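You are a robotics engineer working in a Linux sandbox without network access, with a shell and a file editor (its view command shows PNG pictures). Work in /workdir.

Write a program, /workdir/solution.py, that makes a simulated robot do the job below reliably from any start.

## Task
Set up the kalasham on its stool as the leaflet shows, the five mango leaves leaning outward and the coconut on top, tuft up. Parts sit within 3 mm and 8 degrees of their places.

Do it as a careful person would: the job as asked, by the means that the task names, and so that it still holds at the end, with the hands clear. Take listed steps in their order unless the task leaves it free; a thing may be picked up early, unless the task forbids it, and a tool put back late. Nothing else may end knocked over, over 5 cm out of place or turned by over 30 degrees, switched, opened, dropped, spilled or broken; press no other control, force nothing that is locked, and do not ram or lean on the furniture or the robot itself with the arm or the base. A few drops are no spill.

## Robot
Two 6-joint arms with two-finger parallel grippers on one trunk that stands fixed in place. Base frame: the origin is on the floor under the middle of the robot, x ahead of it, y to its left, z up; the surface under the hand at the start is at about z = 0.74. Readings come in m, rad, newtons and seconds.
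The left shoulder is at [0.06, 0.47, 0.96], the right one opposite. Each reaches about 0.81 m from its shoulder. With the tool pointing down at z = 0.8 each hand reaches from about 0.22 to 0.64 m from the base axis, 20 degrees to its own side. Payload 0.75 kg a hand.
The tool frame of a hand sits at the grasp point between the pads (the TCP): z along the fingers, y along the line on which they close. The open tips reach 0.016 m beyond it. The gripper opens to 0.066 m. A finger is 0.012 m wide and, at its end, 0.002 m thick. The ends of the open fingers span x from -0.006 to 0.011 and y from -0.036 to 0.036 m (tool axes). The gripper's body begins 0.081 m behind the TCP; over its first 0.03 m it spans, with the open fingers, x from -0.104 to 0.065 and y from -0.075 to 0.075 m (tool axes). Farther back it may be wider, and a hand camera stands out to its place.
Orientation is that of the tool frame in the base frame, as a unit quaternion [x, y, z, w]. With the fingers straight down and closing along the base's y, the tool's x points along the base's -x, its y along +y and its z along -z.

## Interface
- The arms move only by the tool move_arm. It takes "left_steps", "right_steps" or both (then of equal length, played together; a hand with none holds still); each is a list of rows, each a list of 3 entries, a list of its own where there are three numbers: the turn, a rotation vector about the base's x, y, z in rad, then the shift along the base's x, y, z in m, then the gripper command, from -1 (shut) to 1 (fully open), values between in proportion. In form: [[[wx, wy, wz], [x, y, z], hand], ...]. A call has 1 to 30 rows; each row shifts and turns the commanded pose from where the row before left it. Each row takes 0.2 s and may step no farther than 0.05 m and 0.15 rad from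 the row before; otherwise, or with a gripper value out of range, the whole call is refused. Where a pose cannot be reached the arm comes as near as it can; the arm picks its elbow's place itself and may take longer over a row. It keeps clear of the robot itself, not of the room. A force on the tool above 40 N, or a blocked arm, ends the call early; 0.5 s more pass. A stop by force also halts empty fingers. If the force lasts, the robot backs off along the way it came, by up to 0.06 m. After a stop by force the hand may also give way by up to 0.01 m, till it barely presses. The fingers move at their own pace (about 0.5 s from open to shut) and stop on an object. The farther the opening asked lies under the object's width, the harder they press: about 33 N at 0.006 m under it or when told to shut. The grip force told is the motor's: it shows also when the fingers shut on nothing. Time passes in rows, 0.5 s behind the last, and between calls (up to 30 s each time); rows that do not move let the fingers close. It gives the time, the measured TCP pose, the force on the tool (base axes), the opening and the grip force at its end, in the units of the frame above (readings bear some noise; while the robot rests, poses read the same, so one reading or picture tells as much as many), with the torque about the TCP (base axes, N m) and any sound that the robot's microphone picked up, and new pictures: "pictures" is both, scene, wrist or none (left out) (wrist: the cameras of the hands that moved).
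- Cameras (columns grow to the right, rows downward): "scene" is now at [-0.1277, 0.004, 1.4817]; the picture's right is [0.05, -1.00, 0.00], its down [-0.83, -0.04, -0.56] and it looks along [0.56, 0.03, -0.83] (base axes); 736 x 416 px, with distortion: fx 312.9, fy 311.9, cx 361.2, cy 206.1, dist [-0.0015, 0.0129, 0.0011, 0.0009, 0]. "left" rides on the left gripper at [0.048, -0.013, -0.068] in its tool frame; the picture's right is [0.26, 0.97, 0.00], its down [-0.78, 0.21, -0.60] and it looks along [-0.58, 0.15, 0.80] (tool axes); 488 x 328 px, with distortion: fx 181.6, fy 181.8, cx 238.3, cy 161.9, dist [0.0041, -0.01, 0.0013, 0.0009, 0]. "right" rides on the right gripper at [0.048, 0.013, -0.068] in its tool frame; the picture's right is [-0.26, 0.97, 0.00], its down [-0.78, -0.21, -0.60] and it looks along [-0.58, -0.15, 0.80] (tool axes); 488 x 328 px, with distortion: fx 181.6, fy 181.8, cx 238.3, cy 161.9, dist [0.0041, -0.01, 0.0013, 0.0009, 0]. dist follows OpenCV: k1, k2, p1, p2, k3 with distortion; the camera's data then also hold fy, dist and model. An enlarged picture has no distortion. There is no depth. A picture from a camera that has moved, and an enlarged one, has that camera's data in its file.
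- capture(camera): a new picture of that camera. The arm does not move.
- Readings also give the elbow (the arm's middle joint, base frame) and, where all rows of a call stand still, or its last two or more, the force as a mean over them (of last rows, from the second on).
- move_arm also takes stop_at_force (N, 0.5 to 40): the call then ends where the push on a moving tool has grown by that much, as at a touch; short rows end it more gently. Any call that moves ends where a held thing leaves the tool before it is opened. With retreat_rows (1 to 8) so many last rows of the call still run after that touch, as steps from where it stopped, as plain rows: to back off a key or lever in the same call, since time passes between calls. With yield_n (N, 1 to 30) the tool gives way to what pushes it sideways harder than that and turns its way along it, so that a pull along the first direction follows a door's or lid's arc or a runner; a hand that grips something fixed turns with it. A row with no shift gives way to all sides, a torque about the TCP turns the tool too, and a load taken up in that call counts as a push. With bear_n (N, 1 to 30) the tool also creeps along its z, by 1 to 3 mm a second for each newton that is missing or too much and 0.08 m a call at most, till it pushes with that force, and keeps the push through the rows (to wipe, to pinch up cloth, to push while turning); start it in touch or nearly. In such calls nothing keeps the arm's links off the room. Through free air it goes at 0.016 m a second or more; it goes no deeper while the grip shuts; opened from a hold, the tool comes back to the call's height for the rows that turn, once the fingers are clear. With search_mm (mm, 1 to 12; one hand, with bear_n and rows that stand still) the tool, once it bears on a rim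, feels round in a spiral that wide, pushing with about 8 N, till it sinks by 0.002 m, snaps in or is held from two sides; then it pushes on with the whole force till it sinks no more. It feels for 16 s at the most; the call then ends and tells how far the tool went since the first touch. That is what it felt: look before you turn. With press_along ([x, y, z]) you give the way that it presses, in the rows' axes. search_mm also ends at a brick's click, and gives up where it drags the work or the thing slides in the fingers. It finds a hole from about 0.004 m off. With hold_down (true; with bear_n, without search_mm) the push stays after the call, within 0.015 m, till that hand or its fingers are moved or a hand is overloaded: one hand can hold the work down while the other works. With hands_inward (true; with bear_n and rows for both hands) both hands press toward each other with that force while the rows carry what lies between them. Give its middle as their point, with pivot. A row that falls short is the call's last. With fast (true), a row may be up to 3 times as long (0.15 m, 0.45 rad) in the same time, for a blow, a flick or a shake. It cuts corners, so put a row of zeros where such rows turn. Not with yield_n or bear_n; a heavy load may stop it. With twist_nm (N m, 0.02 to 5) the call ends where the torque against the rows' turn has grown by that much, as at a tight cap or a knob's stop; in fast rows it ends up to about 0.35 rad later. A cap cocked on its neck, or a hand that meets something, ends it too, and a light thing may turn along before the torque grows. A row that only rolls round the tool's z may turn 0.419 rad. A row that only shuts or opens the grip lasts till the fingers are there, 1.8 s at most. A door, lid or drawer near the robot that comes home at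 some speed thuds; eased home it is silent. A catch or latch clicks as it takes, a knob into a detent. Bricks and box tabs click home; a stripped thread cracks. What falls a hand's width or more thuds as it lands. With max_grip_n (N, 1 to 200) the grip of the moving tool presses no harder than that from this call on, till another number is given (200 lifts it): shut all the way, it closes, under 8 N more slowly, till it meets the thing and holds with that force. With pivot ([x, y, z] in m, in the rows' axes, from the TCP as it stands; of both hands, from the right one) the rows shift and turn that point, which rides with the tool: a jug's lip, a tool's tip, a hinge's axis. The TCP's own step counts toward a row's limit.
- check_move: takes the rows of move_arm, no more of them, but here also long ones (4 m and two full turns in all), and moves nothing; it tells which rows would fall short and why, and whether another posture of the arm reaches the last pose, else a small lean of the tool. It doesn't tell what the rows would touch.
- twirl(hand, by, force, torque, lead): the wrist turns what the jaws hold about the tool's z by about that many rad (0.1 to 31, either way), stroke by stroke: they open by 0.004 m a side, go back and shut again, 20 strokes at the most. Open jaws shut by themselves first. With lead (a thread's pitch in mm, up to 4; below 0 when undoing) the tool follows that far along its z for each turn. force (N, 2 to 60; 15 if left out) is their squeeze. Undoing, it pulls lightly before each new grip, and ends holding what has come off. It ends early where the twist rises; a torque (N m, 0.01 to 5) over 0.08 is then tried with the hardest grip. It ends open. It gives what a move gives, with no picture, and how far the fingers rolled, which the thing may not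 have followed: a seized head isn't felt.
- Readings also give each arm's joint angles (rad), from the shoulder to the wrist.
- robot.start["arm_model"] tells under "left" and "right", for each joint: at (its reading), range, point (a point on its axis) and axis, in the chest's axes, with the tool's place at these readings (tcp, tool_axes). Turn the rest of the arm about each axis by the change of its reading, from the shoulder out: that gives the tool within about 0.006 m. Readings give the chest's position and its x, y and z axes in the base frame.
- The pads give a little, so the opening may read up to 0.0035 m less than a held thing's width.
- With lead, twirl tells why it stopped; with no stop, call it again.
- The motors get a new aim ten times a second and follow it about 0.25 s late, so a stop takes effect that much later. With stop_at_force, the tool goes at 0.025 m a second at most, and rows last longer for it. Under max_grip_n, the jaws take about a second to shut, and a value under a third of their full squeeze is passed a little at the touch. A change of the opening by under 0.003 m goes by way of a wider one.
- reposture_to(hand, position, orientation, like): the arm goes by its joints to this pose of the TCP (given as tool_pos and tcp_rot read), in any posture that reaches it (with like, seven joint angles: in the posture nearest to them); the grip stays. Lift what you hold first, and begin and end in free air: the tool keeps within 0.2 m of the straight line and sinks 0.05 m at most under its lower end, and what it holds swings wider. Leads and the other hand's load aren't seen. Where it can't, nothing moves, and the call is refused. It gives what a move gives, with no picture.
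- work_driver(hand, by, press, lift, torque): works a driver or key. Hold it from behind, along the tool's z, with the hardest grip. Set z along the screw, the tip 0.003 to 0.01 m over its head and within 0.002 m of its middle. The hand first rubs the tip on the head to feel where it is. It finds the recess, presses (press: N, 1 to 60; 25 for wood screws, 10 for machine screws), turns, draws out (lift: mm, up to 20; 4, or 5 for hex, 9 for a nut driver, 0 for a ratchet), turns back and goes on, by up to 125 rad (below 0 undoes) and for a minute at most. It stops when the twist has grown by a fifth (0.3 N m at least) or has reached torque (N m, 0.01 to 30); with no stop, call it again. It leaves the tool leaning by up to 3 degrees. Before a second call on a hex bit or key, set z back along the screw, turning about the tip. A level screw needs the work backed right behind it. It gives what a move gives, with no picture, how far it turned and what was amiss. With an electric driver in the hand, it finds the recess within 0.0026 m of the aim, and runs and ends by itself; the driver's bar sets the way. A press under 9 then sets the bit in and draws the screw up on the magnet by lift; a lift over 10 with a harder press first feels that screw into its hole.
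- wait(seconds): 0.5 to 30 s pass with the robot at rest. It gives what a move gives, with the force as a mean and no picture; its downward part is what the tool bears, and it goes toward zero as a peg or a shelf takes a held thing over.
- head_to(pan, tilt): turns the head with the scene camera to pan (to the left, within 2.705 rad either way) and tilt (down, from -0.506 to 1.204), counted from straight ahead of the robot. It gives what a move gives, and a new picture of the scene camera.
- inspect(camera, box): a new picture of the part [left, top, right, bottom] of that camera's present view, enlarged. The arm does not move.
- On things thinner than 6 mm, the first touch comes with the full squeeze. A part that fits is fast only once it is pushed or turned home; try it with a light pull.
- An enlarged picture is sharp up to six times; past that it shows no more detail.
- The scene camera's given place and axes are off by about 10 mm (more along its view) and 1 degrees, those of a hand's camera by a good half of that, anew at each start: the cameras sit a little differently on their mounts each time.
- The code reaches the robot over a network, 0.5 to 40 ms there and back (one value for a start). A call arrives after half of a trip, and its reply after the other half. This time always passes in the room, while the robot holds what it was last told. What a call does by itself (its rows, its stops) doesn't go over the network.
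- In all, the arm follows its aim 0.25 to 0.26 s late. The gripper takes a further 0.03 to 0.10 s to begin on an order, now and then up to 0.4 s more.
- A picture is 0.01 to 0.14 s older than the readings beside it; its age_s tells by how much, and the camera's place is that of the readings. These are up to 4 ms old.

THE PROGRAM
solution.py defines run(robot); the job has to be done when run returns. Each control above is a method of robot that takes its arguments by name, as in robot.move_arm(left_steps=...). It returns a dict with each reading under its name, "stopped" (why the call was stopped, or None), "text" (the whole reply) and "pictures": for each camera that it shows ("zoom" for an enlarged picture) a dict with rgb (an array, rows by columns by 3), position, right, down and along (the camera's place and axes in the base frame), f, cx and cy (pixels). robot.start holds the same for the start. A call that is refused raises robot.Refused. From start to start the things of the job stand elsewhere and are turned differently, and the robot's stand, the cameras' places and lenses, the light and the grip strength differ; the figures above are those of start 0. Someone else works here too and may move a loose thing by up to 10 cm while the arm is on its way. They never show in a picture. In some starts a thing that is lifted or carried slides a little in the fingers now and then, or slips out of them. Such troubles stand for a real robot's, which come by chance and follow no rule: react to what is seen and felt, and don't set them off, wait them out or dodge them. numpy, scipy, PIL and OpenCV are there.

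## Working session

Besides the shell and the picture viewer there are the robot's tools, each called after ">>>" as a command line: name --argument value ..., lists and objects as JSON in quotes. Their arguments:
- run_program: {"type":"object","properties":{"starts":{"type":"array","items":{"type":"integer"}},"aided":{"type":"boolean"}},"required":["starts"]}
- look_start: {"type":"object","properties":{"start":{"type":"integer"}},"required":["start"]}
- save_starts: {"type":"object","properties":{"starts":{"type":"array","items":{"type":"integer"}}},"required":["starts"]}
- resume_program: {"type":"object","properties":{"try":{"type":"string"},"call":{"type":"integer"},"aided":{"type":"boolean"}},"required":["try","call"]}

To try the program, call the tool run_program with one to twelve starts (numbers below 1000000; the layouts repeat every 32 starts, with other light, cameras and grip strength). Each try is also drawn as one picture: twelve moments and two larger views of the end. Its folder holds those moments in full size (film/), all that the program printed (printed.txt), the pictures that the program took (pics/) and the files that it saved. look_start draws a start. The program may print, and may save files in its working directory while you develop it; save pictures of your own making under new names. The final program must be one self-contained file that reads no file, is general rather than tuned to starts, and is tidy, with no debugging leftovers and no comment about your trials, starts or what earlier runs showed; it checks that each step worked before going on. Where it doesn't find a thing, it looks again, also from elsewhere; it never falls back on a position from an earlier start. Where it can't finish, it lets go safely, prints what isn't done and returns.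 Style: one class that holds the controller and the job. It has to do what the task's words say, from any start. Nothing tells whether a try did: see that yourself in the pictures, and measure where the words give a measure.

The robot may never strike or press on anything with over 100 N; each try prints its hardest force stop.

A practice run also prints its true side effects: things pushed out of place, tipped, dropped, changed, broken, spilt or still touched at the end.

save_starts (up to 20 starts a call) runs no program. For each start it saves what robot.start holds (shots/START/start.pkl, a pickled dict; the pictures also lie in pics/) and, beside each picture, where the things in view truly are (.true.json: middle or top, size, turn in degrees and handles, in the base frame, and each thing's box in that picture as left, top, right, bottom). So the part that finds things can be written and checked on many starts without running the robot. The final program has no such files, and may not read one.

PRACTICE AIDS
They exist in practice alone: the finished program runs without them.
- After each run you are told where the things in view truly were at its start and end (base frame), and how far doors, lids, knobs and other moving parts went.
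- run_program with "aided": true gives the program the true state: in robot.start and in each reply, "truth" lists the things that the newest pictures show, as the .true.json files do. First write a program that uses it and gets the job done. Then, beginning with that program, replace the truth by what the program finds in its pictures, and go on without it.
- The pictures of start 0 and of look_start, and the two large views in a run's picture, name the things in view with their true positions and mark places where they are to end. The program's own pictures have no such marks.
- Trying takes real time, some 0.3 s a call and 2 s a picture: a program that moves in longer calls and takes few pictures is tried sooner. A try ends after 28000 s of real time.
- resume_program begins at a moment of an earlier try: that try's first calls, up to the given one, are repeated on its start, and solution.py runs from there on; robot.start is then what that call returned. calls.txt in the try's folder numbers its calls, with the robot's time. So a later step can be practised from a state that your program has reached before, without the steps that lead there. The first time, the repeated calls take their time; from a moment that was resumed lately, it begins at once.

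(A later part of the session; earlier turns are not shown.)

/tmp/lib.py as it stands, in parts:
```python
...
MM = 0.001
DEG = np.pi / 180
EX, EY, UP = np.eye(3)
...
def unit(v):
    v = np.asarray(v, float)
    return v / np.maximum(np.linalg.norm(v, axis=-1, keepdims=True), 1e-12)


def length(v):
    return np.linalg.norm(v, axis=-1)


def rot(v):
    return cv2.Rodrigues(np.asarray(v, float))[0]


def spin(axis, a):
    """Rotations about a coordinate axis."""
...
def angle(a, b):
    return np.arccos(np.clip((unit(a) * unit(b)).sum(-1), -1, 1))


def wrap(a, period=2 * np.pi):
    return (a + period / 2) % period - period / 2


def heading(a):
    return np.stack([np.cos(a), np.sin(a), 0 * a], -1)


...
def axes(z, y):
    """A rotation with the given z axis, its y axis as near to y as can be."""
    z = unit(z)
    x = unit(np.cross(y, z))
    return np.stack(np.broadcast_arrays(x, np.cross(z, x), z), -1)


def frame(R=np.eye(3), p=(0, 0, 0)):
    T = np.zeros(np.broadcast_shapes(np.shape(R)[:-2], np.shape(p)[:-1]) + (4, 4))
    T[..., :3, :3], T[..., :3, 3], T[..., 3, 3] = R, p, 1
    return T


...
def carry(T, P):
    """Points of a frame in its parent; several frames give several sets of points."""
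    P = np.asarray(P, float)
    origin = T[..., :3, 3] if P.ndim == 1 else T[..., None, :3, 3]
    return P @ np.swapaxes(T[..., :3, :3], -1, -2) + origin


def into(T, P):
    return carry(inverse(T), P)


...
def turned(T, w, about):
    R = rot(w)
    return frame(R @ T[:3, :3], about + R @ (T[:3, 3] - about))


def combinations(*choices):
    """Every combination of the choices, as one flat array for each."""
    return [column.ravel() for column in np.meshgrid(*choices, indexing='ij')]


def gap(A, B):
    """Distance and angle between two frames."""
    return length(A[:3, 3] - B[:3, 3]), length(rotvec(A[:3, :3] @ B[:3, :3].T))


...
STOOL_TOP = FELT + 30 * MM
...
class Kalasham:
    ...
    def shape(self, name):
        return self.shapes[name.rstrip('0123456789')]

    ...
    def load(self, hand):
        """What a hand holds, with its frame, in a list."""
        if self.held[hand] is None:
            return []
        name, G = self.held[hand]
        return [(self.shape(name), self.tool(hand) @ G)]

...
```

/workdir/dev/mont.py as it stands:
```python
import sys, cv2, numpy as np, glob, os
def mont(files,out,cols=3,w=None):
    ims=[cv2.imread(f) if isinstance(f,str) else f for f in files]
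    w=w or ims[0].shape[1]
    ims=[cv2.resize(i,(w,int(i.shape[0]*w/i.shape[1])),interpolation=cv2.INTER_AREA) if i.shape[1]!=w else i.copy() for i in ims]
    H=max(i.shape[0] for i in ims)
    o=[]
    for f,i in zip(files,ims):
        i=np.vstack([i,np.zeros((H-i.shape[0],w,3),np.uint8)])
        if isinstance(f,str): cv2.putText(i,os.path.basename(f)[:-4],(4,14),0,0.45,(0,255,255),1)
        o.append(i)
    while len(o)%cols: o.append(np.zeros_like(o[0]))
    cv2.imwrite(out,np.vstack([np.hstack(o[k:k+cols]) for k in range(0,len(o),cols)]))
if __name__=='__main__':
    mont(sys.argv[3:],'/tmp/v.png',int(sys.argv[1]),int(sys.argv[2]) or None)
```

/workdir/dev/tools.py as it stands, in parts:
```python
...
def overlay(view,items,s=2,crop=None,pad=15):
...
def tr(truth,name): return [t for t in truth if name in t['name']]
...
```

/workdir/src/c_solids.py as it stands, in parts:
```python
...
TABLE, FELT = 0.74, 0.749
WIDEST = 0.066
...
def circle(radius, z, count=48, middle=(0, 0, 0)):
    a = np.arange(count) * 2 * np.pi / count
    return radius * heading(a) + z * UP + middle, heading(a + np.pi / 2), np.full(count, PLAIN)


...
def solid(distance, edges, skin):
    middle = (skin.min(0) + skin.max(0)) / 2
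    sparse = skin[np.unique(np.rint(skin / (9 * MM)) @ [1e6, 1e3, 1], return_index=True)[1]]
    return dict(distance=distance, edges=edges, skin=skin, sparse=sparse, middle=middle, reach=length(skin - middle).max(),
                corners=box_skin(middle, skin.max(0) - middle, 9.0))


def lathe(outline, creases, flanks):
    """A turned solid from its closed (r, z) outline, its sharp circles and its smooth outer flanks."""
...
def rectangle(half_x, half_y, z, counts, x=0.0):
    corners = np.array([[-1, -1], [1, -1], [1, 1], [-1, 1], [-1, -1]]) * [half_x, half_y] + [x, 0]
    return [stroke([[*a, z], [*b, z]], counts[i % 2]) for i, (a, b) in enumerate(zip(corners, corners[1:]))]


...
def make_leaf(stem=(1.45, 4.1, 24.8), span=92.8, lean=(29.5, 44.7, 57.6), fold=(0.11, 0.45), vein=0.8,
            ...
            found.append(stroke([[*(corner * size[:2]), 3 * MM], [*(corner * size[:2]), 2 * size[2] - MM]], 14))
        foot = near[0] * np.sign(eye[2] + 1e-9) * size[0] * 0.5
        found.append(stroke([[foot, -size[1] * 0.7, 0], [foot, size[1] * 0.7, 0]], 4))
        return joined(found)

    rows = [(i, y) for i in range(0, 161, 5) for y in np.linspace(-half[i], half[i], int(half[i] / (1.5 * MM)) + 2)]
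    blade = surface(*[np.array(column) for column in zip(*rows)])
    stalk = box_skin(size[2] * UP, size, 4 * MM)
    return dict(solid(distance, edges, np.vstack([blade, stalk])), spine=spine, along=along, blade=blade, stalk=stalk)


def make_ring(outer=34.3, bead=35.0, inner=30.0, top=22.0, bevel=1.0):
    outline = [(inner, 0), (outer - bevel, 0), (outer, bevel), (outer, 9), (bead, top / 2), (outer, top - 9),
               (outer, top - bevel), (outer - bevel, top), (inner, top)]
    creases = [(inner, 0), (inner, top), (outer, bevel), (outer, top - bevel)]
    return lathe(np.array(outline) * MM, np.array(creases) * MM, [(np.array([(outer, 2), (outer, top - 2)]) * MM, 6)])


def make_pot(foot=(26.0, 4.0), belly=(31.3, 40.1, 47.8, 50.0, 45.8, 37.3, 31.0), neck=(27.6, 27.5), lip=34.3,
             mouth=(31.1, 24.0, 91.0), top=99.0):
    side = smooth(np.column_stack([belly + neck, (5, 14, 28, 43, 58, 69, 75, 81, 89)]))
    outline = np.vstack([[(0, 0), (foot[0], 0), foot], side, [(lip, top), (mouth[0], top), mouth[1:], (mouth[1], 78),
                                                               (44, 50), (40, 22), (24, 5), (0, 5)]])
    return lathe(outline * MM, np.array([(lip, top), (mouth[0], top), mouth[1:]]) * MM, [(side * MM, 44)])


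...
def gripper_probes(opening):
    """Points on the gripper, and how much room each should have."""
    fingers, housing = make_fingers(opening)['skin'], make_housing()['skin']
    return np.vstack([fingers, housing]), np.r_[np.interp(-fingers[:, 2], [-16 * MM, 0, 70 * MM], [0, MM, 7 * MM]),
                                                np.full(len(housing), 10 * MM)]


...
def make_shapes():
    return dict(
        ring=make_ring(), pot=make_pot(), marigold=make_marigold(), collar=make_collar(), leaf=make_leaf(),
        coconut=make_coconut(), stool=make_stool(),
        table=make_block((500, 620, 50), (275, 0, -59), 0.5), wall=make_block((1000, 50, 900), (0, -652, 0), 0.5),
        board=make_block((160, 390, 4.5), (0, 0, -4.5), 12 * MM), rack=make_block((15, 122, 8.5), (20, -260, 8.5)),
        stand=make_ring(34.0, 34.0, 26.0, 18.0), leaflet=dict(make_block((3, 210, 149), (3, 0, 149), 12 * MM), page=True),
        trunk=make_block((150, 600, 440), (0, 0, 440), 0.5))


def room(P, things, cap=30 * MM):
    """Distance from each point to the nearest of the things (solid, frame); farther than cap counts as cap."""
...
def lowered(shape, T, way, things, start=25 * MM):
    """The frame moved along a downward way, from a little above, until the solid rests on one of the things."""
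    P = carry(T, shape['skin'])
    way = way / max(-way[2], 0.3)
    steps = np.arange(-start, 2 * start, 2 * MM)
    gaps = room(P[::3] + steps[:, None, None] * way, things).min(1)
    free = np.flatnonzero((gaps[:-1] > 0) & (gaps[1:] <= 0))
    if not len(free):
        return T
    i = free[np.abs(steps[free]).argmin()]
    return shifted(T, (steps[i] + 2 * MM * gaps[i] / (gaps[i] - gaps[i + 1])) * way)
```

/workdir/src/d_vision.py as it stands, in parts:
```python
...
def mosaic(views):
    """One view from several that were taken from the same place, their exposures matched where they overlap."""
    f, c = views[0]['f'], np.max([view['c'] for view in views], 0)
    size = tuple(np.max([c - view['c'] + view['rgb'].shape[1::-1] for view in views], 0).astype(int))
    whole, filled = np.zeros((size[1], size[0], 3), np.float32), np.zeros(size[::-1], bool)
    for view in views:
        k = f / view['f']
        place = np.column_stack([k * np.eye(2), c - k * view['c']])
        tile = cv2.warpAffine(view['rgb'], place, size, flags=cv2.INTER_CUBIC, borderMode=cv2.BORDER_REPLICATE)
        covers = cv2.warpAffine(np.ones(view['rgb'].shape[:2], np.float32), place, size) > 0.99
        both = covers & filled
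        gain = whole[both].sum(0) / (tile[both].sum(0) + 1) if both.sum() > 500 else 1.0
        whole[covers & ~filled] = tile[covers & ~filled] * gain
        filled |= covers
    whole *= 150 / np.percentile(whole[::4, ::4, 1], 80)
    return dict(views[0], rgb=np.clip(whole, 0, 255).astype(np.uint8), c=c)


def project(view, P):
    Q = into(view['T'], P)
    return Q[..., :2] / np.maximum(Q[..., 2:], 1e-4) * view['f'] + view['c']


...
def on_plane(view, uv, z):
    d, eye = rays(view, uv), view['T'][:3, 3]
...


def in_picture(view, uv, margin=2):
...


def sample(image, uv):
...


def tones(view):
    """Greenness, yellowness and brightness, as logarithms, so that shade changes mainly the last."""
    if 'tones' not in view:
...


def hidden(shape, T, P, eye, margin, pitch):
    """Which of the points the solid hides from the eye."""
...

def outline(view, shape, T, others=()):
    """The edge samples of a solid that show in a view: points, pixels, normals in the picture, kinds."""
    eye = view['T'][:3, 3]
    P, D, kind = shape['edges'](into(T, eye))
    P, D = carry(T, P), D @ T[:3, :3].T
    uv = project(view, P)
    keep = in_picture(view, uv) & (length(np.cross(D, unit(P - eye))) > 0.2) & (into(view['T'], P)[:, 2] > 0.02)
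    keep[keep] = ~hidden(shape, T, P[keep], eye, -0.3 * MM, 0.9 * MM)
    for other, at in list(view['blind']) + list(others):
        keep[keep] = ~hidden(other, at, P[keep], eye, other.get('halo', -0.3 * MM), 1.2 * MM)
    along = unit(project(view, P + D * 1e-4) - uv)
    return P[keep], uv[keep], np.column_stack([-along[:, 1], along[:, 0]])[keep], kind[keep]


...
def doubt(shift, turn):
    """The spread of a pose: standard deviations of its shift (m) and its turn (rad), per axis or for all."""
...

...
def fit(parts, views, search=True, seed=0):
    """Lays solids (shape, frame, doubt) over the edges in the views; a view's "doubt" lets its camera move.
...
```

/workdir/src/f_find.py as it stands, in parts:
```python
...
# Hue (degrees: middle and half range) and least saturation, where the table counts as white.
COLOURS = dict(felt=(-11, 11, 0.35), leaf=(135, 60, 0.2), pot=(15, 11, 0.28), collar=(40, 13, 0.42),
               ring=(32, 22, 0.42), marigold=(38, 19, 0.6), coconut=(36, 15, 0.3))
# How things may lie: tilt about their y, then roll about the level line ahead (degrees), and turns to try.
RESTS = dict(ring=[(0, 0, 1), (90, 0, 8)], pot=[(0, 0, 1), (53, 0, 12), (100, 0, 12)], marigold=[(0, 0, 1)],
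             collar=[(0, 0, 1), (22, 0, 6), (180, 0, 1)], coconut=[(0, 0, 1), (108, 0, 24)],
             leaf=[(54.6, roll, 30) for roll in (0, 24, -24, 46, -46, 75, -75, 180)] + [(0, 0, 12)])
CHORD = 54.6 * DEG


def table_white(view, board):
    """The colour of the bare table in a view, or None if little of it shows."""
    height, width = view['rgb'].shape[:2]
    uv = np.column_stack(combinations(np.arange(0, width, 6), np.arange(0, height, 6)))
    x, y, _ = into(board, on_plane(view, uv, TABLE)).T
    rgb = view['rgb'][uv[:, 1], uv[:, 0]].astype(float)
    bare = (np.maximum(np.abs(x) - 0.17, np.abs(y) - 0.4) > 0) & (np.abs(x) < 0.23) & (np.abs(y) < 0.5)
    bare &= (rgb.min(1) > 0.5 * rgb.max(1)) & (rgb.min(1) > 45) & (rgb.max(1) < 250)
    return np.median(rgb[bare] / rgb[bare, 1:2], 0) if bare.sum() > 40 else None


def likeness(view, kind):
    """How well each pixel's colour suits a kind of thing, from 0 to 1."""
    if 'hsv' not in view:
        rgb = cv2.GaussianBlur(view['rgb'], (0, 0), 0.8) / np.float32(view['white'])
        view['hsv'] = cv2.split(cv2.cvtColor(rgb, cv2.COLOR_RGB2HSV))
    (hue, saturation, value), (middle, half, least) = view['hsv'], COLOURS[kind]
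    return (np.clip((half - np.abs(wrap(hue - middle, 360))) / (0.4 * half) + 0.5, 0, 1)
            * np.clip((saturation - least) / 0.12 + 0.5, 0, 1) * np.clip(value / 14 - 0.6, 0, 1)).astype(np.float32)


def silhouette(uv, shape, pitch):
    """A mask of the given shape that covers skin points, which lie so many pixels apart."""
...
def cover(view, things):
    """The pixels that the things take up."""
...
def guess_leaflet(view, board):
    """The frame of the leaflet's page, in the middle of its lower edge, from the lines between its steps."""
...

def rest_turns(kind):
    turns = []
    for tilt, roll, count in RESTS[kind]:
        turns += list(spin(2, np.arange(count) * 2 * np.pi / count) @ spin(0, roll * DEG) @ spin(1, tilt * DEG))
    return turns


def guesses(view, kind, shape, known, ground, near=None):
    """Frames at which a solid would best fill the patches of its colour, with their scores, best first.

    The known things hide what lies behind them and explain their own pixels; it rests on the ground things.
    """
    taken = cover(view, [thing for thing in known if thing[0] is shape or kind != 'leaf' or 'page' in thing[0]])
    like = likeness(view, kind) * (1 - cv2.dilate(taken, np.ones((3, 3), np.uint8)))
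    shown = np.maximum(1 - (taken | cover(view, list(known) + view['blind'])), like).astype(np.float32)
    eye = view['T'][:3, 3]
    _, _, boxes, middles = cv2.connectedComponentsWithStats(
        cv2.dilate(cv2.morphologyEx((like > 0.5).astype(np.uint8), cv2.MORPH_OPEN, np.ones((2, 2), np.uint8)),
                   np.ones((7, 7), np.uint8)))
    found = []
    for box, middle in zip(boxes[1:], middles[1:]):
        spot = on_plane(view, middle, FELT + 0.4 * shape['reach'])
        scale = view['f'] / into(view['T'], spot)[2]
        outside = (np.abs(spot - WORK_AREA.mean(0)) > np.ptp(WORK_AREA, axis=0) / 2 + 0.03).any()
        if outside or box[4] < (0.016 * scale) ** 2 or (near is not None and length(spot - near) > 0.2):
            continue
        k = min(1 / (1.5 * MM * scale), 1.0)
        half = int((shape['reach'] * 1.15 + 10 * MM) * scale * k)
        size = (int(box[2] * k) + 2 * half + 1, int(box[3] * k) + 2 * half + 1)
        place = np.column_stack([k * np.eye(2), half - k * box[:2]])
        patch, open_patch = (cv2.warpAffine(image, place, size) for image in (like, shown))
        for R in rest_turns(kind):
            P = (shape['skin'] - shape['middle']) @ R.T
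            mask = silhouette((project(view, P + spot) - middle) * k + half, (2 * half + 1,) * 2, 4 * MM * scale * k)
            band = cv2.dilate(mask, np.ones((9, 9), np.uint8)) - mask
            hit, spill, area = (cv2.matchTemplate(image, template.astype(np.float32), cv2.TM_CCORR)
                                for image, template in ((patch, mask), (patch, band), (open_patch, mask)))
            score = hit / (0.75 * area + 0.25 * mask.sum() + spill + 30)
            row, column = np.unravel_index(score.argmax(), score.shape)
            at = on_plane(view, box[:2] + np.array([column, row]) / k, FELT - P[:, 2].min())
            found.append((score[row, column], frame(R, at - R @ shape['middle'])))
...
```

View /tmp/v.png

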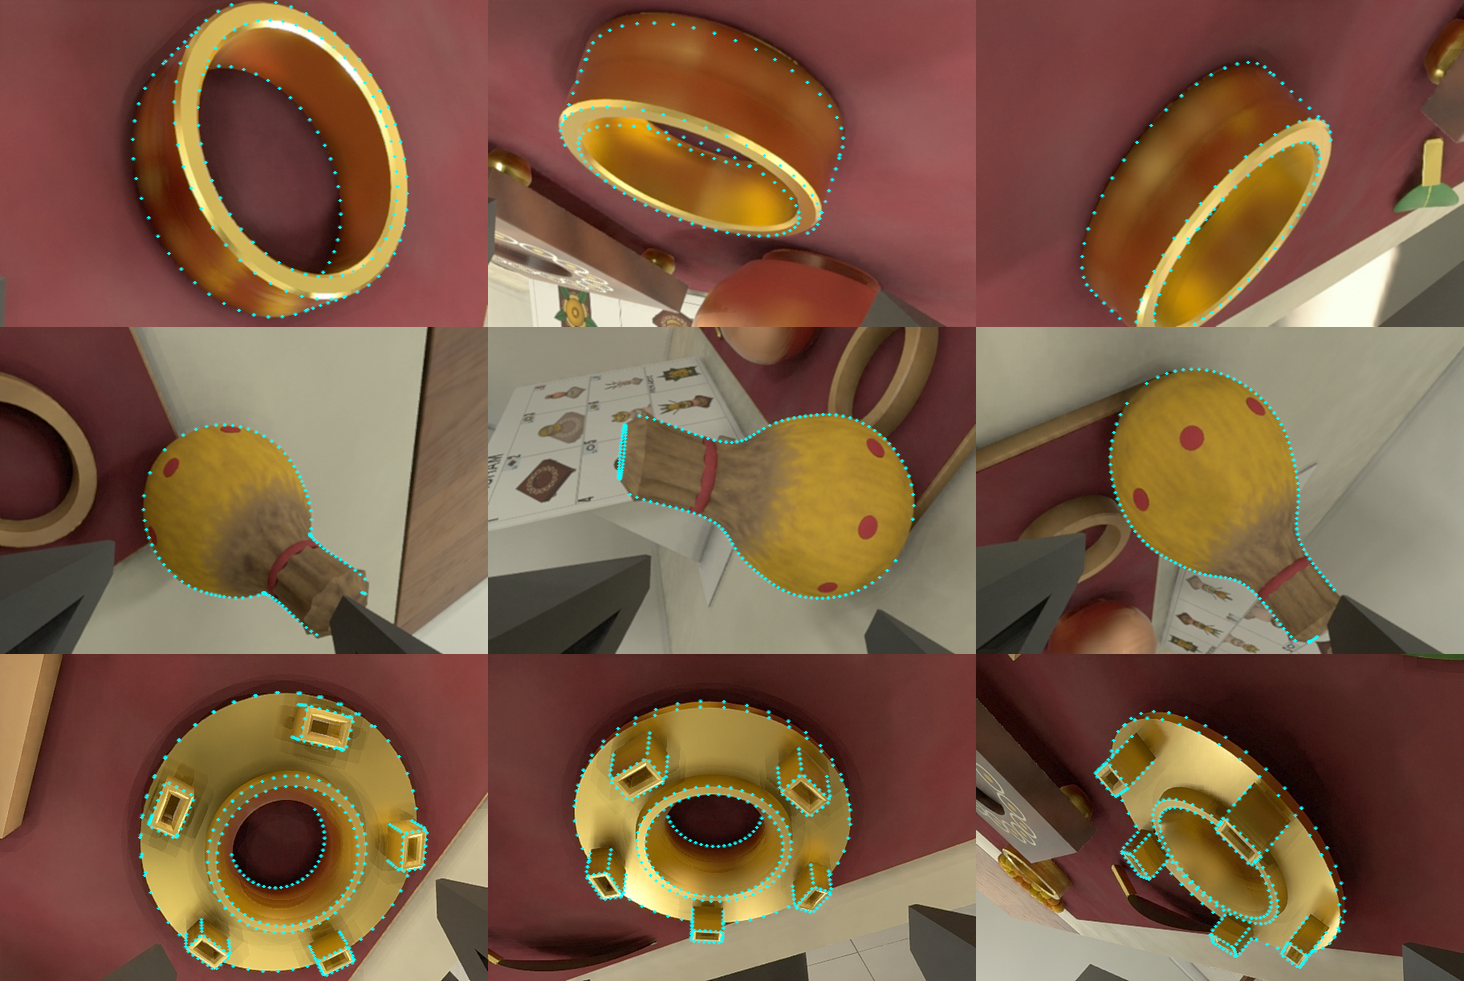

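```bash
cd /workdir; python3 - <<'E'
s=open('src/c_solids.py').read()
s=s.replace("belly=(31.3, 40.1, 47.8, 50.0, 45.8, 37.3, 31.0), neck=(27.6, 27.5), lip=34.3,","belly=(32.2, 39.8, 47.7, 49.9, 45.8, 36.9, 30.1), neck=(27.5, 27.5), lip=34.2,").replace("mouth=(31.1, 24.0, 91.0)","mouth=(31.05, 24.5, 91.7)")
a=s.index('def make_ring'); b=s.index('def make_pot')
s=s[:a]+'''def make_ring(outer=35.0, inner=30.0, half=11.0, bevel=1.2):
    """The origin is in its middle."""
    outline = [(inner, -half), (outer - bevel, -half), (outer, bevel - half), (outer, half - bevel), (outer - bevel, half),
               (inner, half)]
    creases = [(inner, -half), (inner, half), (outer, bevel - half), (outer, half - bevel)]
    return lathe(np.array(outline) * MM, np.array(creases) * MM, [(np.array([(outer, 2 - half), (outer, half - 2)]) * MM, 6)])


'''+s[b:]
s=s.replace("stand=make_ring(34.0, 34.0, 26.0, 18.0)","stand=make_ring(34.0, 26.0, 9.0)")
s=s.replace("return dict(solid(distance, edges, np.vstack([blade, stalk])), spine=spine, along=along, blade=blade, stalk=stalk)","return dict(solid(distance, edges, np.vstack([blade, stalk])), spine=spine, along=along, half=half, blade=blade,\n                stalk=stalk)")
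s=s.replace("""    P = carry(T, shape['skin'])
    way = way / max(-way[2], 0.3)
    steps = np.arange(-start, 2 * start, 2 * MM)
    gaps = room(P[::3] + steps[:, None, None] * way, things).min(1)
""","""    P = carry(T, shape['skin'])
    P = P[P[:, 2] < P[:, 2].min() + 25 * MM]
    way = way / max(-way[2], 0.3)
    steps = np.arange(-start, 2 * start, 3 * MM)
    gaps = room(P[::len(P) // 200 + 1] + steps[:, None, None] * way, things, 6 * MM).min(1)
""").replace("(steps[i] + 2 * MM * gaps[i]","(steps[i] + 3 * MM * gaps[i]")
open('src/c_solids.py','w').write(s)

s=open('src/d_vision.py').read()
s=s.replace('''def outline(view, shape, T, others=()):''','''def before(view, shape, T, things):
    """Those of the things that could hide some of a solid, even if it were a little elsewhere."""
    eye, middle = view['T'][:3, 3], carry(T, shape['middle'])
    line = np.linspace(eye, middle, 40)
    width = np.linspace(0, shape['reach'] + 15 * MM, 40) + length(middle - eye) / 80 + 5 * MM
    return [(other, at) for other, at in things if (other['distance'](into(at, line)) < width).any()]


def outline(view, shape, T, others=()):''')
s=s.replace('''    for view in views:
        tones(view)
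''','''    views = [dict(view, tones=tones(view), blind=[thing for thing in view['blind'] if any(
        before(view, *part[:2], [thing]) for part in parts)]) for view in views]
''')
open('src/d_vision.py','w').write(s)

s=open('src/f_find.py').read()
s=s.replace("CHORD = 54.6 * DEG\n","")
s=s.replace("ring=(32, 22, 0.42)","ring=(29, 24, 0.42)")
a=s.index('def rest_turns')
s=s[:a]+'''def rest_turns(kind):
    turns = []
    for tilt, roll, count in RESTS[kind]:
        turns += list(spin(2, np.arange(count) * 2 * np.pi / count) @ spin(0, roll * DEG) @ spin(1, tilt * DEG))
    return turns


def patches(view, kind, shape, known, board):
    """Unexplained patches of a kind's colour on the table, largest first; the colour map; what isn't hidden."""
    size = view['rgb'].shape[:2]
    stays = [thing for thing in known if thing[0] is shape or kind != 'leaf' or 'page' in thing[0]]
    taken = cv2.dilate(cover(view, stays), np.ones((3, 3), np.uint8))
    if kind != 'leaf':
        rim = np.vstack([line[0] for line in rectangle(0.16, 0.39, -4 * MM, (400, 400))])
        rim = carry(board, rim)[into(view['T'], carry(board, rim))[:, 2] > 0.05]
        for uv, depth in zip(project(view, rim), into(view['T'], rim)[:, 2]):
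            cv2.circle(taken, np.clip(uv, -999, 9999).astype(int).tolist(), int(3.5 * MM * view['f'] / depth) + 1, 1, -1)
    uv = np.stack(np.meshgrid(np.arange(0, size[1], 4), np.arange(0, size[0], 4)), -1)
    x, y, _ = into(board, on_plane(view, uv, TABLE).reshape(-1, 3)).T
    inside = ((x > -0.228) & (x < 0.6) & (np.abs(y) < 0.66)).reshape(uv.shape[:2]).astype(np.uint8)
    like = likeness(view, kind) * (1 - taken) * cv2.resize(inside, size[::-1], interpolation=cv2.INTER_NEAREST)
    shown = np.maximum(1 - (taken | cover(view, list(known) + view['blind'])), like).astype(np.float32)
    marks = cv2.morphologyEx((like > 0.4).astype(np.uint8), cv2.MORPH_OPEN, np.ones((2, 2), np.uint8))
    count, labels, boxes, middles = cv2.connectedComponentsWithStats(cv2.dilate(marks, np.ones((11, 11), np.uint8)))
    areas, found = np.bincount(labels[marks > 0], minlength=count), []
    for box, middle, area in zip(boxes[1:], middles[1:], areas[1:]):
        spot = on_plane(view, middle, FELT + 0.3 * shape['reach'])
        scale = view['f'] / into(view['T'], spot)[2]
        if (np.abs(into(board, spot)[:2]) < [0.45, 0.61]).all() and area > ((7 if kind == 'leaf' else 20) * MM * scale) ** 2:
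            found.append(dict(box=box, middle=middle, spot=spot, scale=scale, area=area / scale ** 2))
    return sorted(found, key=lambda patch: -patch['area']), like, shown


def guesses(view, kind, shape, patch, like, shown):
    """Frames at which a solid on the table would best fill a patch of its colour, with their scores."""
    box, scale, found = patch['box'], patch['scale'], []
    k = min(1 / (1.5 * MM * scale), 1.0)
    half = int((shape['reach'] * 1.15 + 10 * MM) * scale * k)
    size = (int(box[2] * k) + 2 * half + 1, int(box[3] * k) + 2 * half + 1)
    place = np.column_stack([k * np.eye(2), half - k * box[:2]])
    like, shown = (cv2.warpAffine(image, place, size) for image in (like, shown))
    for R in rest_turns(kind):
        P = (shape.get('blade', shape['skin']) - shape['middle']) @ R.T
        mask = silhouette((project(view, P + patch['spot']) - patch['middle']) * k + half, (2 * half + 1,) * 2,
                          4 * MM * scale * k)
        band = cv2.dilate(mask, np.ones((9, 9), np.uint8)) - mask
        hit, spill, area = (cv2.matchTemplate(image, template.astype(np.float32), cv2.TM_CCORR)
                            for image, template in ((like, mask), (like, band), (shown, mask)))
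        score = hit / (0.75 * area + 0.25 * mask.sum() + spill + 30)
        row, column = np.unravel_index(score.argmax(), score.shape)
        height = FELT - ((shape['skin'] - shape['middle']) @ R[2]).min()
        T = frame(R, on_plane(view, box[:2] + np.array([column, row]) / k, height) - R @ shape['middle'])
        stem = 0.75 + 0.25 * shade(view, 'ring', carry(T, shape['stalk'])) if 'stalk' in shape else 1
        found.append((score[row, column] * stem, T))
    return found


def shade(view, kind, P):
    """How well the colour at the points suits a kind of thing, on average."""
    return sample(likeness(view, kind), project(view, P)[None]).mean() if len(P) > 5 else 0.0


def fill(view, kind, shape, T):
    """The share of a solid's visible skin that has its colour."""
    P = carry(T, shape['blade'][::3] if 'blade' in shape else shape['sparse'])
    P = P[in_picture(view, project(view, P))]
    for other, at in before(view, shape, T, view['blind']):
        P = P[~hidden(other, at, P, view['T'][:3, 3], -MM, 2 * MM)]
    return shade(view, kind, P)


def best_turn(shape, T, turns, views):
    """The best fit among turns of a solid about its axis."""
    spread = doubt(0.7 * MM, DEG) + np.outer(*[np.r_[0, 0, 0, T[:3, 2]]] * 2) * 3 * DEG
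    return max((fit([(shape, T @ frame(spin(2, a * DEG)), spread)], views, False)[0][0] for a in turns),
               key=lambda result: result['match'])


def likeliest(view, kind, shape, candidates, ground, tries=4):
    """The best fit, set down on the ground, from guesses with scores; or None."""
    picked, results = [], []
    for score, T in sorted(candidates, key=lambda item: -item[0]):
        if score < 0.25 or len(picked) == tries or (picked and score < 0.7 * picked[0][0]):
            break
        apart = [gap(T @ frame(p=shape['middle']), other @ frame(p=shape['middle'])) for _, other in picked]
        if all(far > 15 * MM or turn > 20 * DEG for far, turn in apart):
            picked.append((score, T))
    for score, T in picked:
        ray = unit(carry(T, shape['middle']) - view['T'][:3, 3])
        for spread, search in ((doubt(2.5 * MM, 7 * DEG), True), (doubt(1.5 * MM, 3 * DEG), False)):
            (result,), _ = fit([(shape, lowered(shape, T, ray, ground), spread)], [view], search)
            T = result['T']
        if kind == 'collar':
            result = best_turn(shape, T, np.arange(0, 72, 9), [view])
        T = lowered(shape, result['T'], ray, ground)
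        worth = result['match'] * fill(view, kind, shape, T) * np.sqrt(score) * min(result['count'] / 40, 1)
        results.append(dict(result, T=T, worth=worth))
        if worth > 0.65 and kind != 'leaf':
            break
    return max(results, key=lambda result: result['worth'], default=None)


def find(view, kind, shape, count, known, ground, board, near=None):
    """Fits of up to so many things of a kind in a view; near: only within a hand's width of that place."""
    found, tried = [], []
    while len(found) < count:
        things = list(known) + [(shape, result['T']) for result in found]
        spots, like, shown = patches(view, kind, shape, things, board)
        spots = [patch for patch in spots if all(length(patch['spot'] - spot) > 10 * MM for spot in tried)]
        if near is not None:
            spots = sorted([patch for patch in spots if length(patch['spot'] - near) < 0.14],
                           key=lambda patch: length(patch['spot'] - near) - np.sqrt(patch['area']))
        spots = spots[:1 if kind == 'leaf' else 8]
        if not spots:
            break
        tried += [patch['spot'] for patch in spots]
        candidates = [guess for patch in spots for guess in guesses(view, kind, shape, patch, like, shown)]
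        result = likeliest(dict(view, blind=view['blind'] + things), kind, shape, candidates, ground)
        if result is not None and result['worth'] > LEAST_WORTH[kind]:
            found.append(result)
    return found


'''
s=s.replace('''    if 'hsv' not in view:
''','''    if kind in view:
        return view[kind]
    if 'hsv' not in view:
''').replace('''    return (np.clip((half - np.abs(wrap(hue - middle, 360))) / (0.4 * half) + 0.5, 0, 1)
            * np.clip((saturation - least) / 0.12 + 0.5, 0, 1) * np.clip(value / 14 - 0.6, 0, 1)).astype(np.float32)
''','''    view[kind] = (np.clip((half - np.abs(wrap(hue - middle, 360))) / (0.4 * half) + 0.5, 0, 1)
                  * np.clip((saturation - least) / 0.12 + 0.5, 0, 1) * np.clip(value / 14 - 0.6, 0, 1)).astype(np.float32)
    return view[kind]
''').replace('''

def table_white''','''LEAST_WORTH = dict(pot=0.3, coconut=0.3, collar=0.3, marigold=0.3, ring=0.3, leaf=0.1)


def table_white''').replace("leaf=(135, 60, 0.2)","leaf=(128, 72, 0.17)")
open('src/f_find.py','w').write(s)
E
cat > dev/f3.py <<'E'
from tools import *
out=pickle.load(open('dev/surv.pkl','rb')); S=make_shapes()
NAME=dict(ring='pot ring',pot='kalasham pot',marigold='marigold',collar='collar',coconut='coconut',leaf='leaf')
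def one(n):
    v,t=out[n]; v['blind']=[]; b=tr(t,'board')[0]; B=frame(spin(2,b['yaw']*DEG+np.pi/2),np.r_[b['centre'][:2],FELT]); v['white']=table_white(v,B)
    (r,),_=fit([(S['board'],B,doubt([3*MM,3*MM,0],[0,0,1*DEG]))],[v]); B=r['T']
    L=guess_leaflet(v,B); st=tr(t,'stool')[0]; ground=[(S['table'],B),(S['board'],B),(S['rack'],B),(S['stand'],B@frame(p=(0.08,0.31,0.009)))]
    known=ground[2:]+[(S['stool'],frame(spin(2,st['yaw']*DEG),np.r_[st['centre'][:2],STOOL_TOP])),(S['leaflet'],L)]; txt='%d '%n; t0=time.process_time()
    for kind in ['coconut','pot','collar','marigold','ring','leaf']:
        R=find(v,kind,S[kind],5 if kind=='leaf' else 1,known,ground,B)
        if len(R)<(5 if kind=='leaf' else 1): txt+='MISSING '+kind+' '
        for r in R:
            T=r['T']; known.append((S[kind],T)); c=carry(T,S[kind]['middle'])
            x=min(tr(t,NAME[kind]),key=lambda x:length(c-x['centre'])); e=(c-x['centre'])*1000; tl=angle(T[:3,2],UP)/DEG; dt=(min(tl,180-tl)-min(x['tilt'],180-x['tilt']) if kind in('ring','marigold') else tl-x['tilt'])
            txt+='%s %.2f'%(kind[:3],r['worth'])+(' <%.0fmm %d%+.0f>'%(length(e),x['tilt'],dt) if length(e)>5 or abs(dt)>6 else '')+'| '
    print(txt+'%.0fs'%(time.process_time()-t0),flush=True)
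    im=overlay(v,known,1); uv=project(v,carry(B,np.array([(x,y,z) for x in(-.22,.22) for y in(-.55,.55) for z in(0,.06)]))); lo=np.maximum(uv.min(0),0).astype(int); hi=uv.max(0).astype(int)
    cv2.imwrite('/tmp/f%d.png'%n,im[lo[1]:hi[1],lo[0]:hi[0]])
if __name__=='__main__':
    cv2.setNumThreads(1)
    from multiprocessing import Pool
    Pool(2).map(one,[int(a) for a in sys.argv[1:]] or sorted(out),1)
E
OMP_NUM_THREADS=1 python3 dev/f3.py
```

```text
32 coc 0.72| pot 0.70| col 0.68| mar 0.51| rin 0.42| lea 0.52 <21mm 2+0>| lea 0.67| lea 0.72| lea 0.73| lea 0.41 <11mm 66+4>| 17s
33 coc 0.51 <10mm 109-0>| pot 0.52 <2mm 0+85>| col 0.67| mar 0.48| rin 0.59| lea 0.61| lea 0.75| lea 0.56| lea 0.66| lea 0.35| 17s
35 coc 0.83| pot 0.64| col 0.70| mar 0.72| rin 0.60| lea 0.20 <725mm 60+26>| lea 0.64| lea 0.75| lea 0.70| lea 0.73| 17s
34 coc 0.66| pot 0.76| col 0.64| mar 0.62| rin 0.63| lea 0.72| lea 0.72| lea 0.74| lea 0.74| lea 0.27 <616mm 55+19>| 20s
36 coc 0.78| pot 0.68| col 0.65| mar 0.47| rin 0.58| lea 0.72| lea 0.71 <12mm 55+1>| lea 0.67| lea 0.62| lea 0.42| 16s
37 coc 0.61| pot 0.66| col 0.66| mar 0.62| rin 0.59| lea 0.52 <4mm 95-9>| lea 0.32 <23mm 66+6>| lea 0.67| lea 0.75| lea 0.46 <10mm 66+1>| 16s
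38 coc 0.64| pot 0.72| col 0.69| mar 0.55| rin 0.58| lea 0.70| lea 0.65| lea 0.66| lea 0.66| lea 0.23 <7mm 58+6>| 17s
39 coc 0.66| pot 0.71| col 0.66| mar 0.47| rin 0.57| lea 0.66| lea 0.68| lea 0.58 <9mm 41+8>| lea 0.78 <11mm 66+2>| lea 0.52| 18s
40 coc 0.77| pot 0.68| col 0.74| mar 0.64| rin 0.62| lea 0.62| lea 0.43 <16mm 58+3>| lea 0.61 <6mm 96-6>| lea 0.73| lea 0.63| 15s
41 coc 0.65| pot 0.68| col 0.66| mar 0.55| rin 0.57| MISSING leaf lea 0.73| lea 0.25 <7mm 61+7>| lea 0.33| lea 0.35 <6mm 66+1>| 14s
42 coc 0.72| pot 0.66| col 0.67| mar 0.66| rin 0.56| lea 0.71| lea 0.66| lea 0.57| lea 0.60| lea 0.48 <7mm 61-7>| 14s
43 coc 0.68| pot 0.69| col 0.63| mar 0.49| rin 0.49| MISSING leaf lea 0.67| lea 0.56| lea 0.55 <18mm 41+16>| lea 0.37 <7mm 62-7>| 16s
```

```bash
cd /workdir; python3 - <<'E'
import cv2,sys
sys.path.insert(0,'dev')
from mont import mont
ims=[]
for n in (32,37,41,43,40,35):
    im=cv2.imread('/tmp/f%d.png'%n); w=im.shape[1]; ims.append(im[:,int(w*0.45):] if n!=35 else im)
mont(ims,'/tmp/v.png',2,740)
E
```

```text
(no output)
```

View /tmp/v.png

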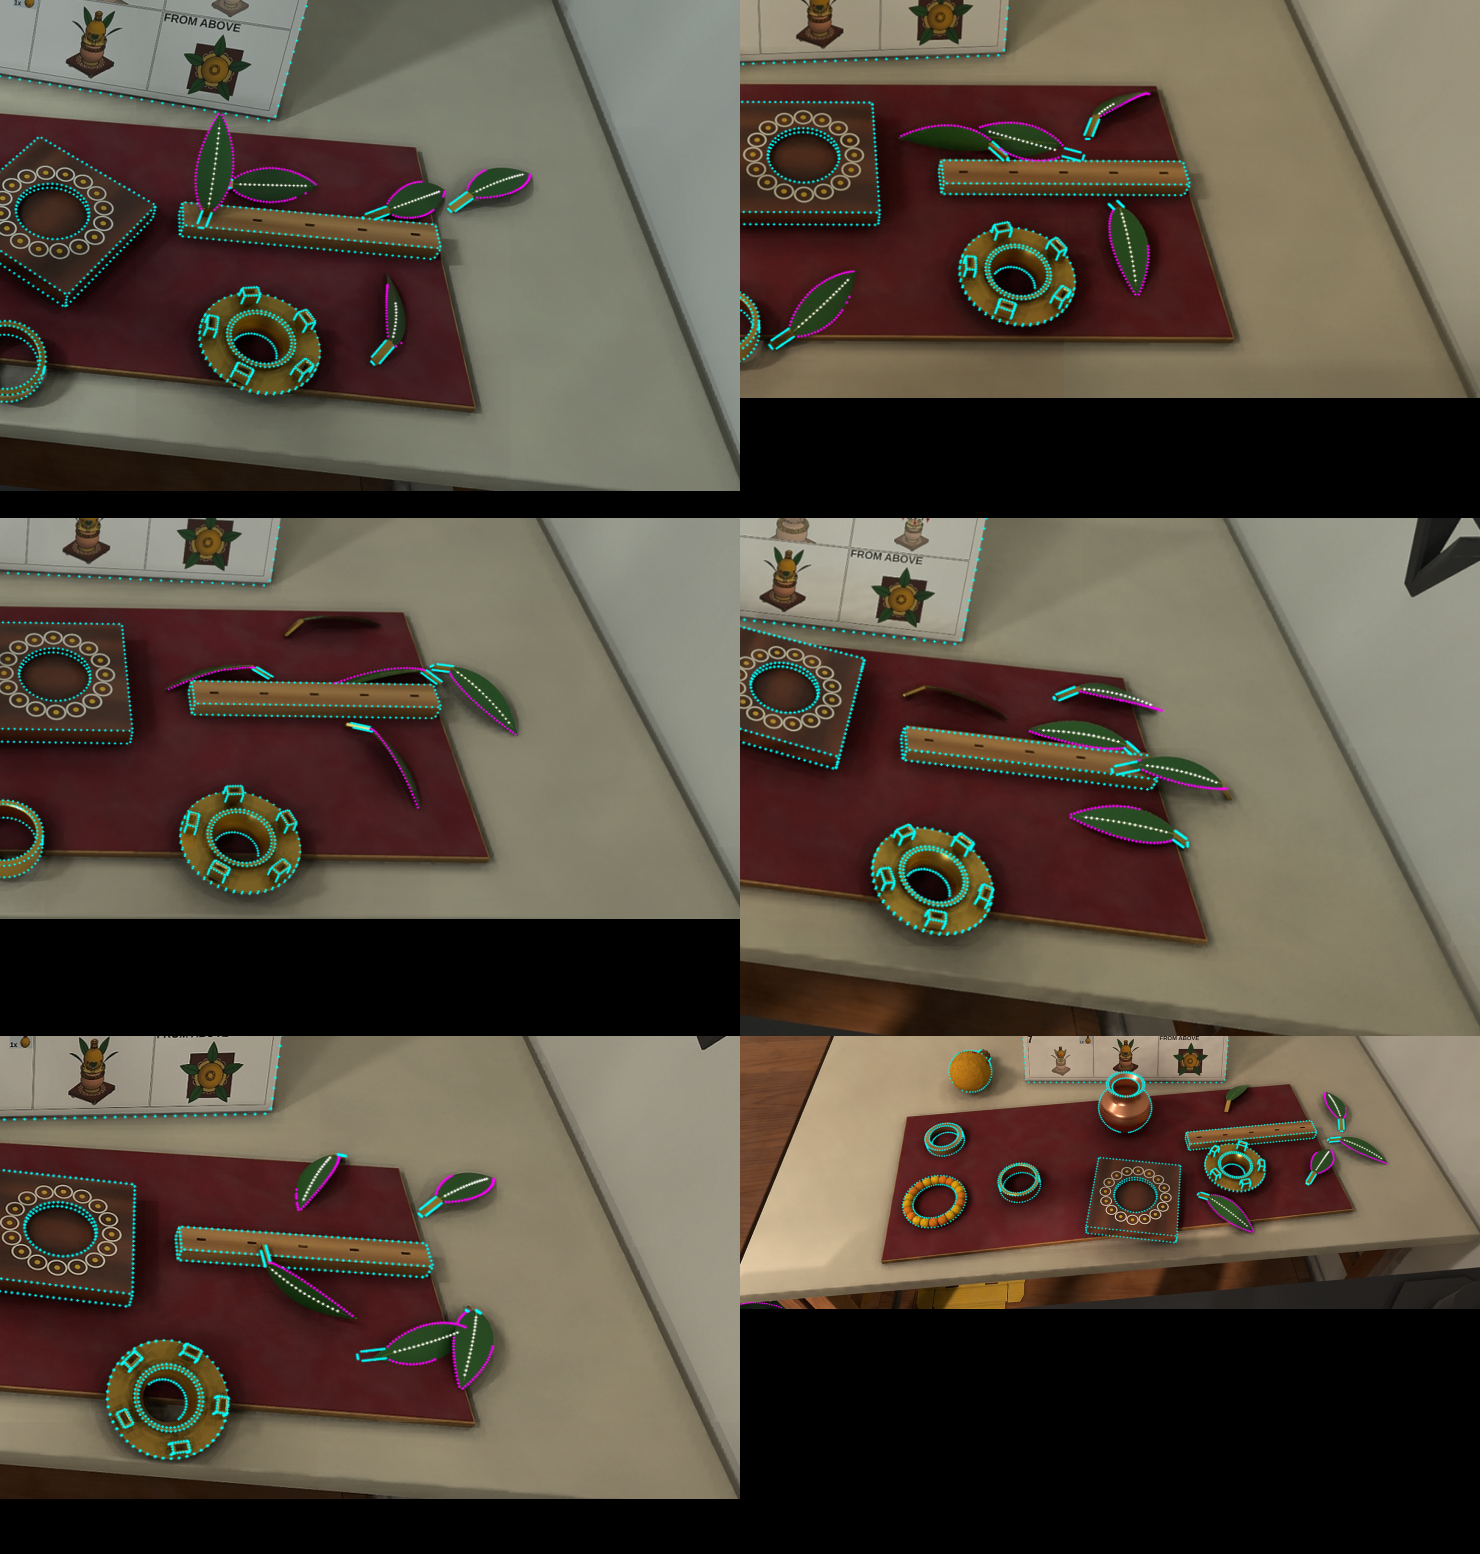

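```bash
cd /workdir
cat > src/g_grasps.py <<'E'
# ---------------------------------------------------------------- grasps and seats

# The order of the job; for each part what it sits on, how high, and how far above that it is lined up (mm).
SEATS = dict(ring=('stool', 5.0, 12), pot=('ring', 7.0, 12), marigold=('pot', 73.4, 38), collar=('pot', 83.0, 21),
             leaf=('collar', 19.0, 18), coconut=('collar', 14.0, 16))
SOCKETS = frame(spin(2, np.arange(5) * 72 * DEG)) @ frame(p=(44.5 * MM, 0, 0))
FINGERTIP = np.array([3, 0, 16]) * MM
STANDOFF = 40 * MM


def kind_of(name):
    return name.rstrip('0123456789')


def back(T, distance):
    """Tool frames drawn back along their fingers."""
    return T @ frame(p=-distance * UP)


def symmetries(kind):
    """The turns that leave a part looking the same."""
    count = dict(leaf=1, collar=5).get(kind, 24)
    turns = spin(2, np.arange(count) * 2 * np.pi / count)
    return frame(np.vstack([turns, turns @ spin(0, np.pi)]) if kind in ('ring', 'marigold') else turns)


def pinches(kind, shape):
    """Ways to pinch a part: point, closing line, approach, turns about the closing line, depths, width, cost."""
    leans = (0, 15, -15, 30, -30, 42, -42)
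    if kind == 'ring':
        return [((32.5, 0, 5), EX, -UP, leans, (7, 4), 5, 0), ((32.5, 0, 0), UP, -EX, leans[:5], (5,), 22, 1)]
    if kind == 'pot':
        return [((0, 0, 84), EY, EX, (-15, 0, 10, 18, 25, 32), (9, 6), 55, 0)]
    if kind == 'marigold':
        return [((43.8, 0, 0), spin(1, a * DEG)[:, 0], -spin(1, a * DEG)[:, 2], leans, (6, 4), 16, abs(a - 20) / 60)
                for a in (0, 10, 20, 45, 90)]
    if kind == 'collar':
        between = heading(36 * DEG)
        return [((44.5, 0, 28), EX, -UP, leans, (6, 3.5), 9, 0), ((44.5, 0, 28), EY, -UP, leans + (55,), (6, 3.5), 14.4, 0.3),
                ((21.4, 0, 6), EX, UP, leans[:5], (6, 3.5), 3, 1), (45 * between + 17.5 * UP, UP, -between, leans[:3], (6,), 3, 1)]
    if kind == 'coconut':
        return [((0, 0, 119), EY, -UP, range(0, 121, 15), (10, 6), 28, 0)]
    found = [((0, 0, 19), EX, EY, (0, 30, -30, 180, 150, 210), (6, 3.5), 3, 1.2),
             ((0, 0, 19), EY, EX, range(-15, 76, 15), (6, 3.5), 8, 1.2)]
    for i in (16, 36, 56, 76, 96, 116):
        point, along = shape['spine'][i] / MM, shape['along'][i]
        found.append((point, np.cross(EY, along), EY, range(0, 360, 15), (7, 2, -4), 2, i / 150))
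        if 50 < i < 80:
            found.append((point, EY, np.cross(EY, along), range(-45, 46, 15), (7, 4), 2 * shape['half'][i] / MM, 1.0))
    return found


def make_grasps(kind, shape):
    """Arrays of grasps: "at" (the tool in the part's frame), "holds" (the same once the fingers have shut),
    "opening", "width" and "cost". A leaf is light enough to roll into fingers that meet it askew."""
    rows = []
    for point, closing, approach, turns, depths, width, cost in pinches(kind, shape):
        point = np.array(point) * MM
        for turn, depth, roll in zip(*combinations(turns, depths, (1, -1))):
            R = axes(rot(closing * turn * DEG) @ approach, roll * closing)
            holds = frame(R, point + depth * MM * R[:, 2] - R @ FINGERTIP)
            for skew in (0, 13, -13, 26, -26) if kind == 'leaf' and width < 20 else (0,):
                spine = np.cross(closing, EY) if width < 8 else UP
                at = turned(holds, spine * skew * DEG, point) if skew else holds
                opening = min(width + (11 if kind == 'collar' else 18) + abs(skew) / 2.6, WIDEST / MM)
                rows.append((at, holds, round(opening) * MM, width * MM, cost + (depths[0] - depth) / 12 + (skew / 26) ** 2))
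    grasps = dict(zip(('at', 'holds', 'opening', 'width', 'cost'), map(np.array, zip(*rows))))
    fits = np.ones(len(rows), bool)
    for i, (at, holds, opening, width, _) in enumerate(rows):
        P, margin = gripper_probes(round(opening, 3))
        way_in = np.array([back(at, d * MM) for d in (0, 8, 18, 30)])
        fits[i] = ((shape['distance'](carry(way_in, P)) - 0.5 * margin).min() > 1.2 * MM
                   and shape['distance'](carry(holds, gripper_probes(round(width + 0.005, 3))[0])).min() > -0.8 * MM)
    return {key: column[fits] for key, column in grasps.items()}


def subset(grasps, which):
    return {key: column[which] for key, column in grasps.items()}


def all_round(kind, grasps):
    """The grasps with all their like ones."""
    turns = symmetries(kind)
    turn, number = combinations(range(len(turns)), range(len(grasps['at'])))
    grasps = subset(grasps, number)
    return dict(grasps, at=turns[turn] @ grasps['at'], holds=turns[turn] @ grasps['holds'], number=number)


E
cat > /tmp/t.py <<'E'
import sys; sys.path.insert(0,'/workdir/dev')
from tools import *
S=make_shapes()
for kind in SEATS:
    t0=time.time(); g=make_grasps(kind,S[kind]); print(kind,len(g['at']),'%.1fs'%(time.time()-t0),dict(zip(*np.unique((g['width']*1000).round(),return_counts=True))))
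    if kind=='pot': print([(round(np.degrees(np.arcsin(-T[2,2]))),round(c,2)) for T,c in zip(g['at'],g['cost'])])
    if kind=='ring': print([(round(np.degrees(np.arccos(-T[2,2]))),round(c,2)) for T,c in zip(g['at'],g['cost'])])
print(lowered(S['pot'],frame(p=(0,0,.007)),-UP,[(S['ring'],np.eye(4))])[2,3],lowered(S['coconut'],frame(p=(0,0,.014)),-UP,[(S['collar'],np.eye(4))])[2,3],lowered(S['marigold'],frame(p=(0,0,.073)),-UP,[(S['pot'],np.eye(4))])[2,3])
E
python3 /tmp/t.py | sed 's/np.float64//g;s/np.int64//g'
```

```text
ring 26 0.1s {(5.0): (16), (22.0): (10)}
[(0, (0.0)), (0, (0.0)), (0, (0.25)), (0, (0.25)), (15, (0.0)), (15, (0.0)), (15, (0.25)), (15, (0.25)), (15, (0.0)), (15, (0.0)), (15, (0.25)), (15, (0.25)), (30, (0.25)), (30, (0.25)), (30, (0.25)), (30, (0.25)), (90, (1.0)), (90, (1.0)), (90, (1.0)), (90, (1.0)), (90, (1.0)), (90, (1.0)), (90, (1.0)), (90, (1.0)), (90, (1.0)), (90, (1.0))]
pot 0 0.0s {}
[]
marigold 120 0.2s {(16.0): (120)}
collar 52 0.3s {(3.0): (10), (9.0): (20), (14.0): (22)}
leaf 3300 14.1s {(2.0): (3064), (3.0): (80), (8.0): (100), (34.0): (56)}
coconut 33 0.1s {(28.0): (33)}
0.006090909090909098 0.012594638151136085 0.07319247691351247
```

```bash
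cd /workdir; cat > /tmp/t.py <<'E'
import sys; sys.path.insert(0,'/workdir/dev')
from tools import *
S=make_shapes()
def dense():
    z=np.linspace(16,-40,57); return np.array([(x,0+2*(16-zz)/68,zz) for zz in z for x in np.linspace(-3-(16-zz)*.382,9+(16-zz)*.382,25)])*MM
F=dense()
def contact(sh,T):
    out=[]
    for sg in (1,-1):
        o=np.arange(0.04 if sh is S['pot'] else .014,0,-0.00025); d=np.array([sh['distance'](carry(T,(F+EY*x)*[1,sg,1])).min() for x in o]); out.append(o[np.argmax(d<0)]*1000 if (d<0).any() else 0)
    return out
def G(point,closing,approach,turn,depth):
    R=axes(rot(closing*turn*DEG)@approach,closing); return frame(R,np.array(point)*MM+depth*MM*R[:,2]-R@FINGERTIP)
for a in (15,30,42,50):
    print('ring',a,[(sh,round(sum(contact(S['ring'],G((32.5,sh,5),EX,-UP,a,5))),1)) for sh in (0,2,4,6,9)],'low',round(carry(G((32.5,0,5),EX,-UP,a,5),F)[:,2].min()*1000,1))
for e in (-15,0,15,25,35):
    for d in (3,7): print('pot',e,d,[(z,round(sum(contact(S['pot'],G((0,0,z),EY,EX,e,d))),1)) for z in (80,82,84,86)])
E
python3 /tmp/t.py | sed 's/np.float64//g;s/np.int64//g'
```

```text
ring 15 [(0, (7.2)), (2, (6.2)), (4, (6.7)), (6, (7.7)), (9, (9.2))] low -1.4
ring 30 [(0, (10.2)), (2, (8.7)), (4, (7.7)), (6, (7.7)), (9, (9.2))] low -2.3
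ring 42 [(0, (16.2)), (2, (16.2)), (4, (14.2)), (6, (11.7)), (9, (9.2))] low -2.7
ring 50 [(0, (16.2)), (2, (16.2)), (4, (16.2)), (6, (16.0)), (9, (16.0))] low -2.8
pot -15 3 [(80, (80.0)), (82, (79.0)), (84, (76.0)), (86, (73.0))]
pot -15 7 [(80, (80.0)), (82, (80.0)), (84, (78.5)), (86, (75.5))]
pot 0 3 [(80, (70.5)), (82, (66.0)), (84, (60.5)), (86, (62.0))]
pot 0 7 [(80, (73.5)), (82, (69.0)), (84, (64.5)), (86, (63.5))]
pot 15 3 [(80, (63.0)), (82, (62.0)), (84, (64.5)), (86, (65.5))]
pot 15 7 [(80, (66.5)), (82, (64.0)), (84, (65.5)), (86, (66.0))]
pot 25 3 [(80, (64.0)), (82, (65.0)), (84, (65.5)), (86, (66.5))]
pot 25 7 [(80, (66.5)), (82, (65.5)), (84, (66.5)), (86, (66.5))]
pot 35 3 [(80, (65.5)), (82, (66.5)), (84, (66.5)), (86, (66.5))]
pot 35 7 [(80, (68.5)), (82, (66.5)), (84, (66.0)), (86, (66.5))]
```

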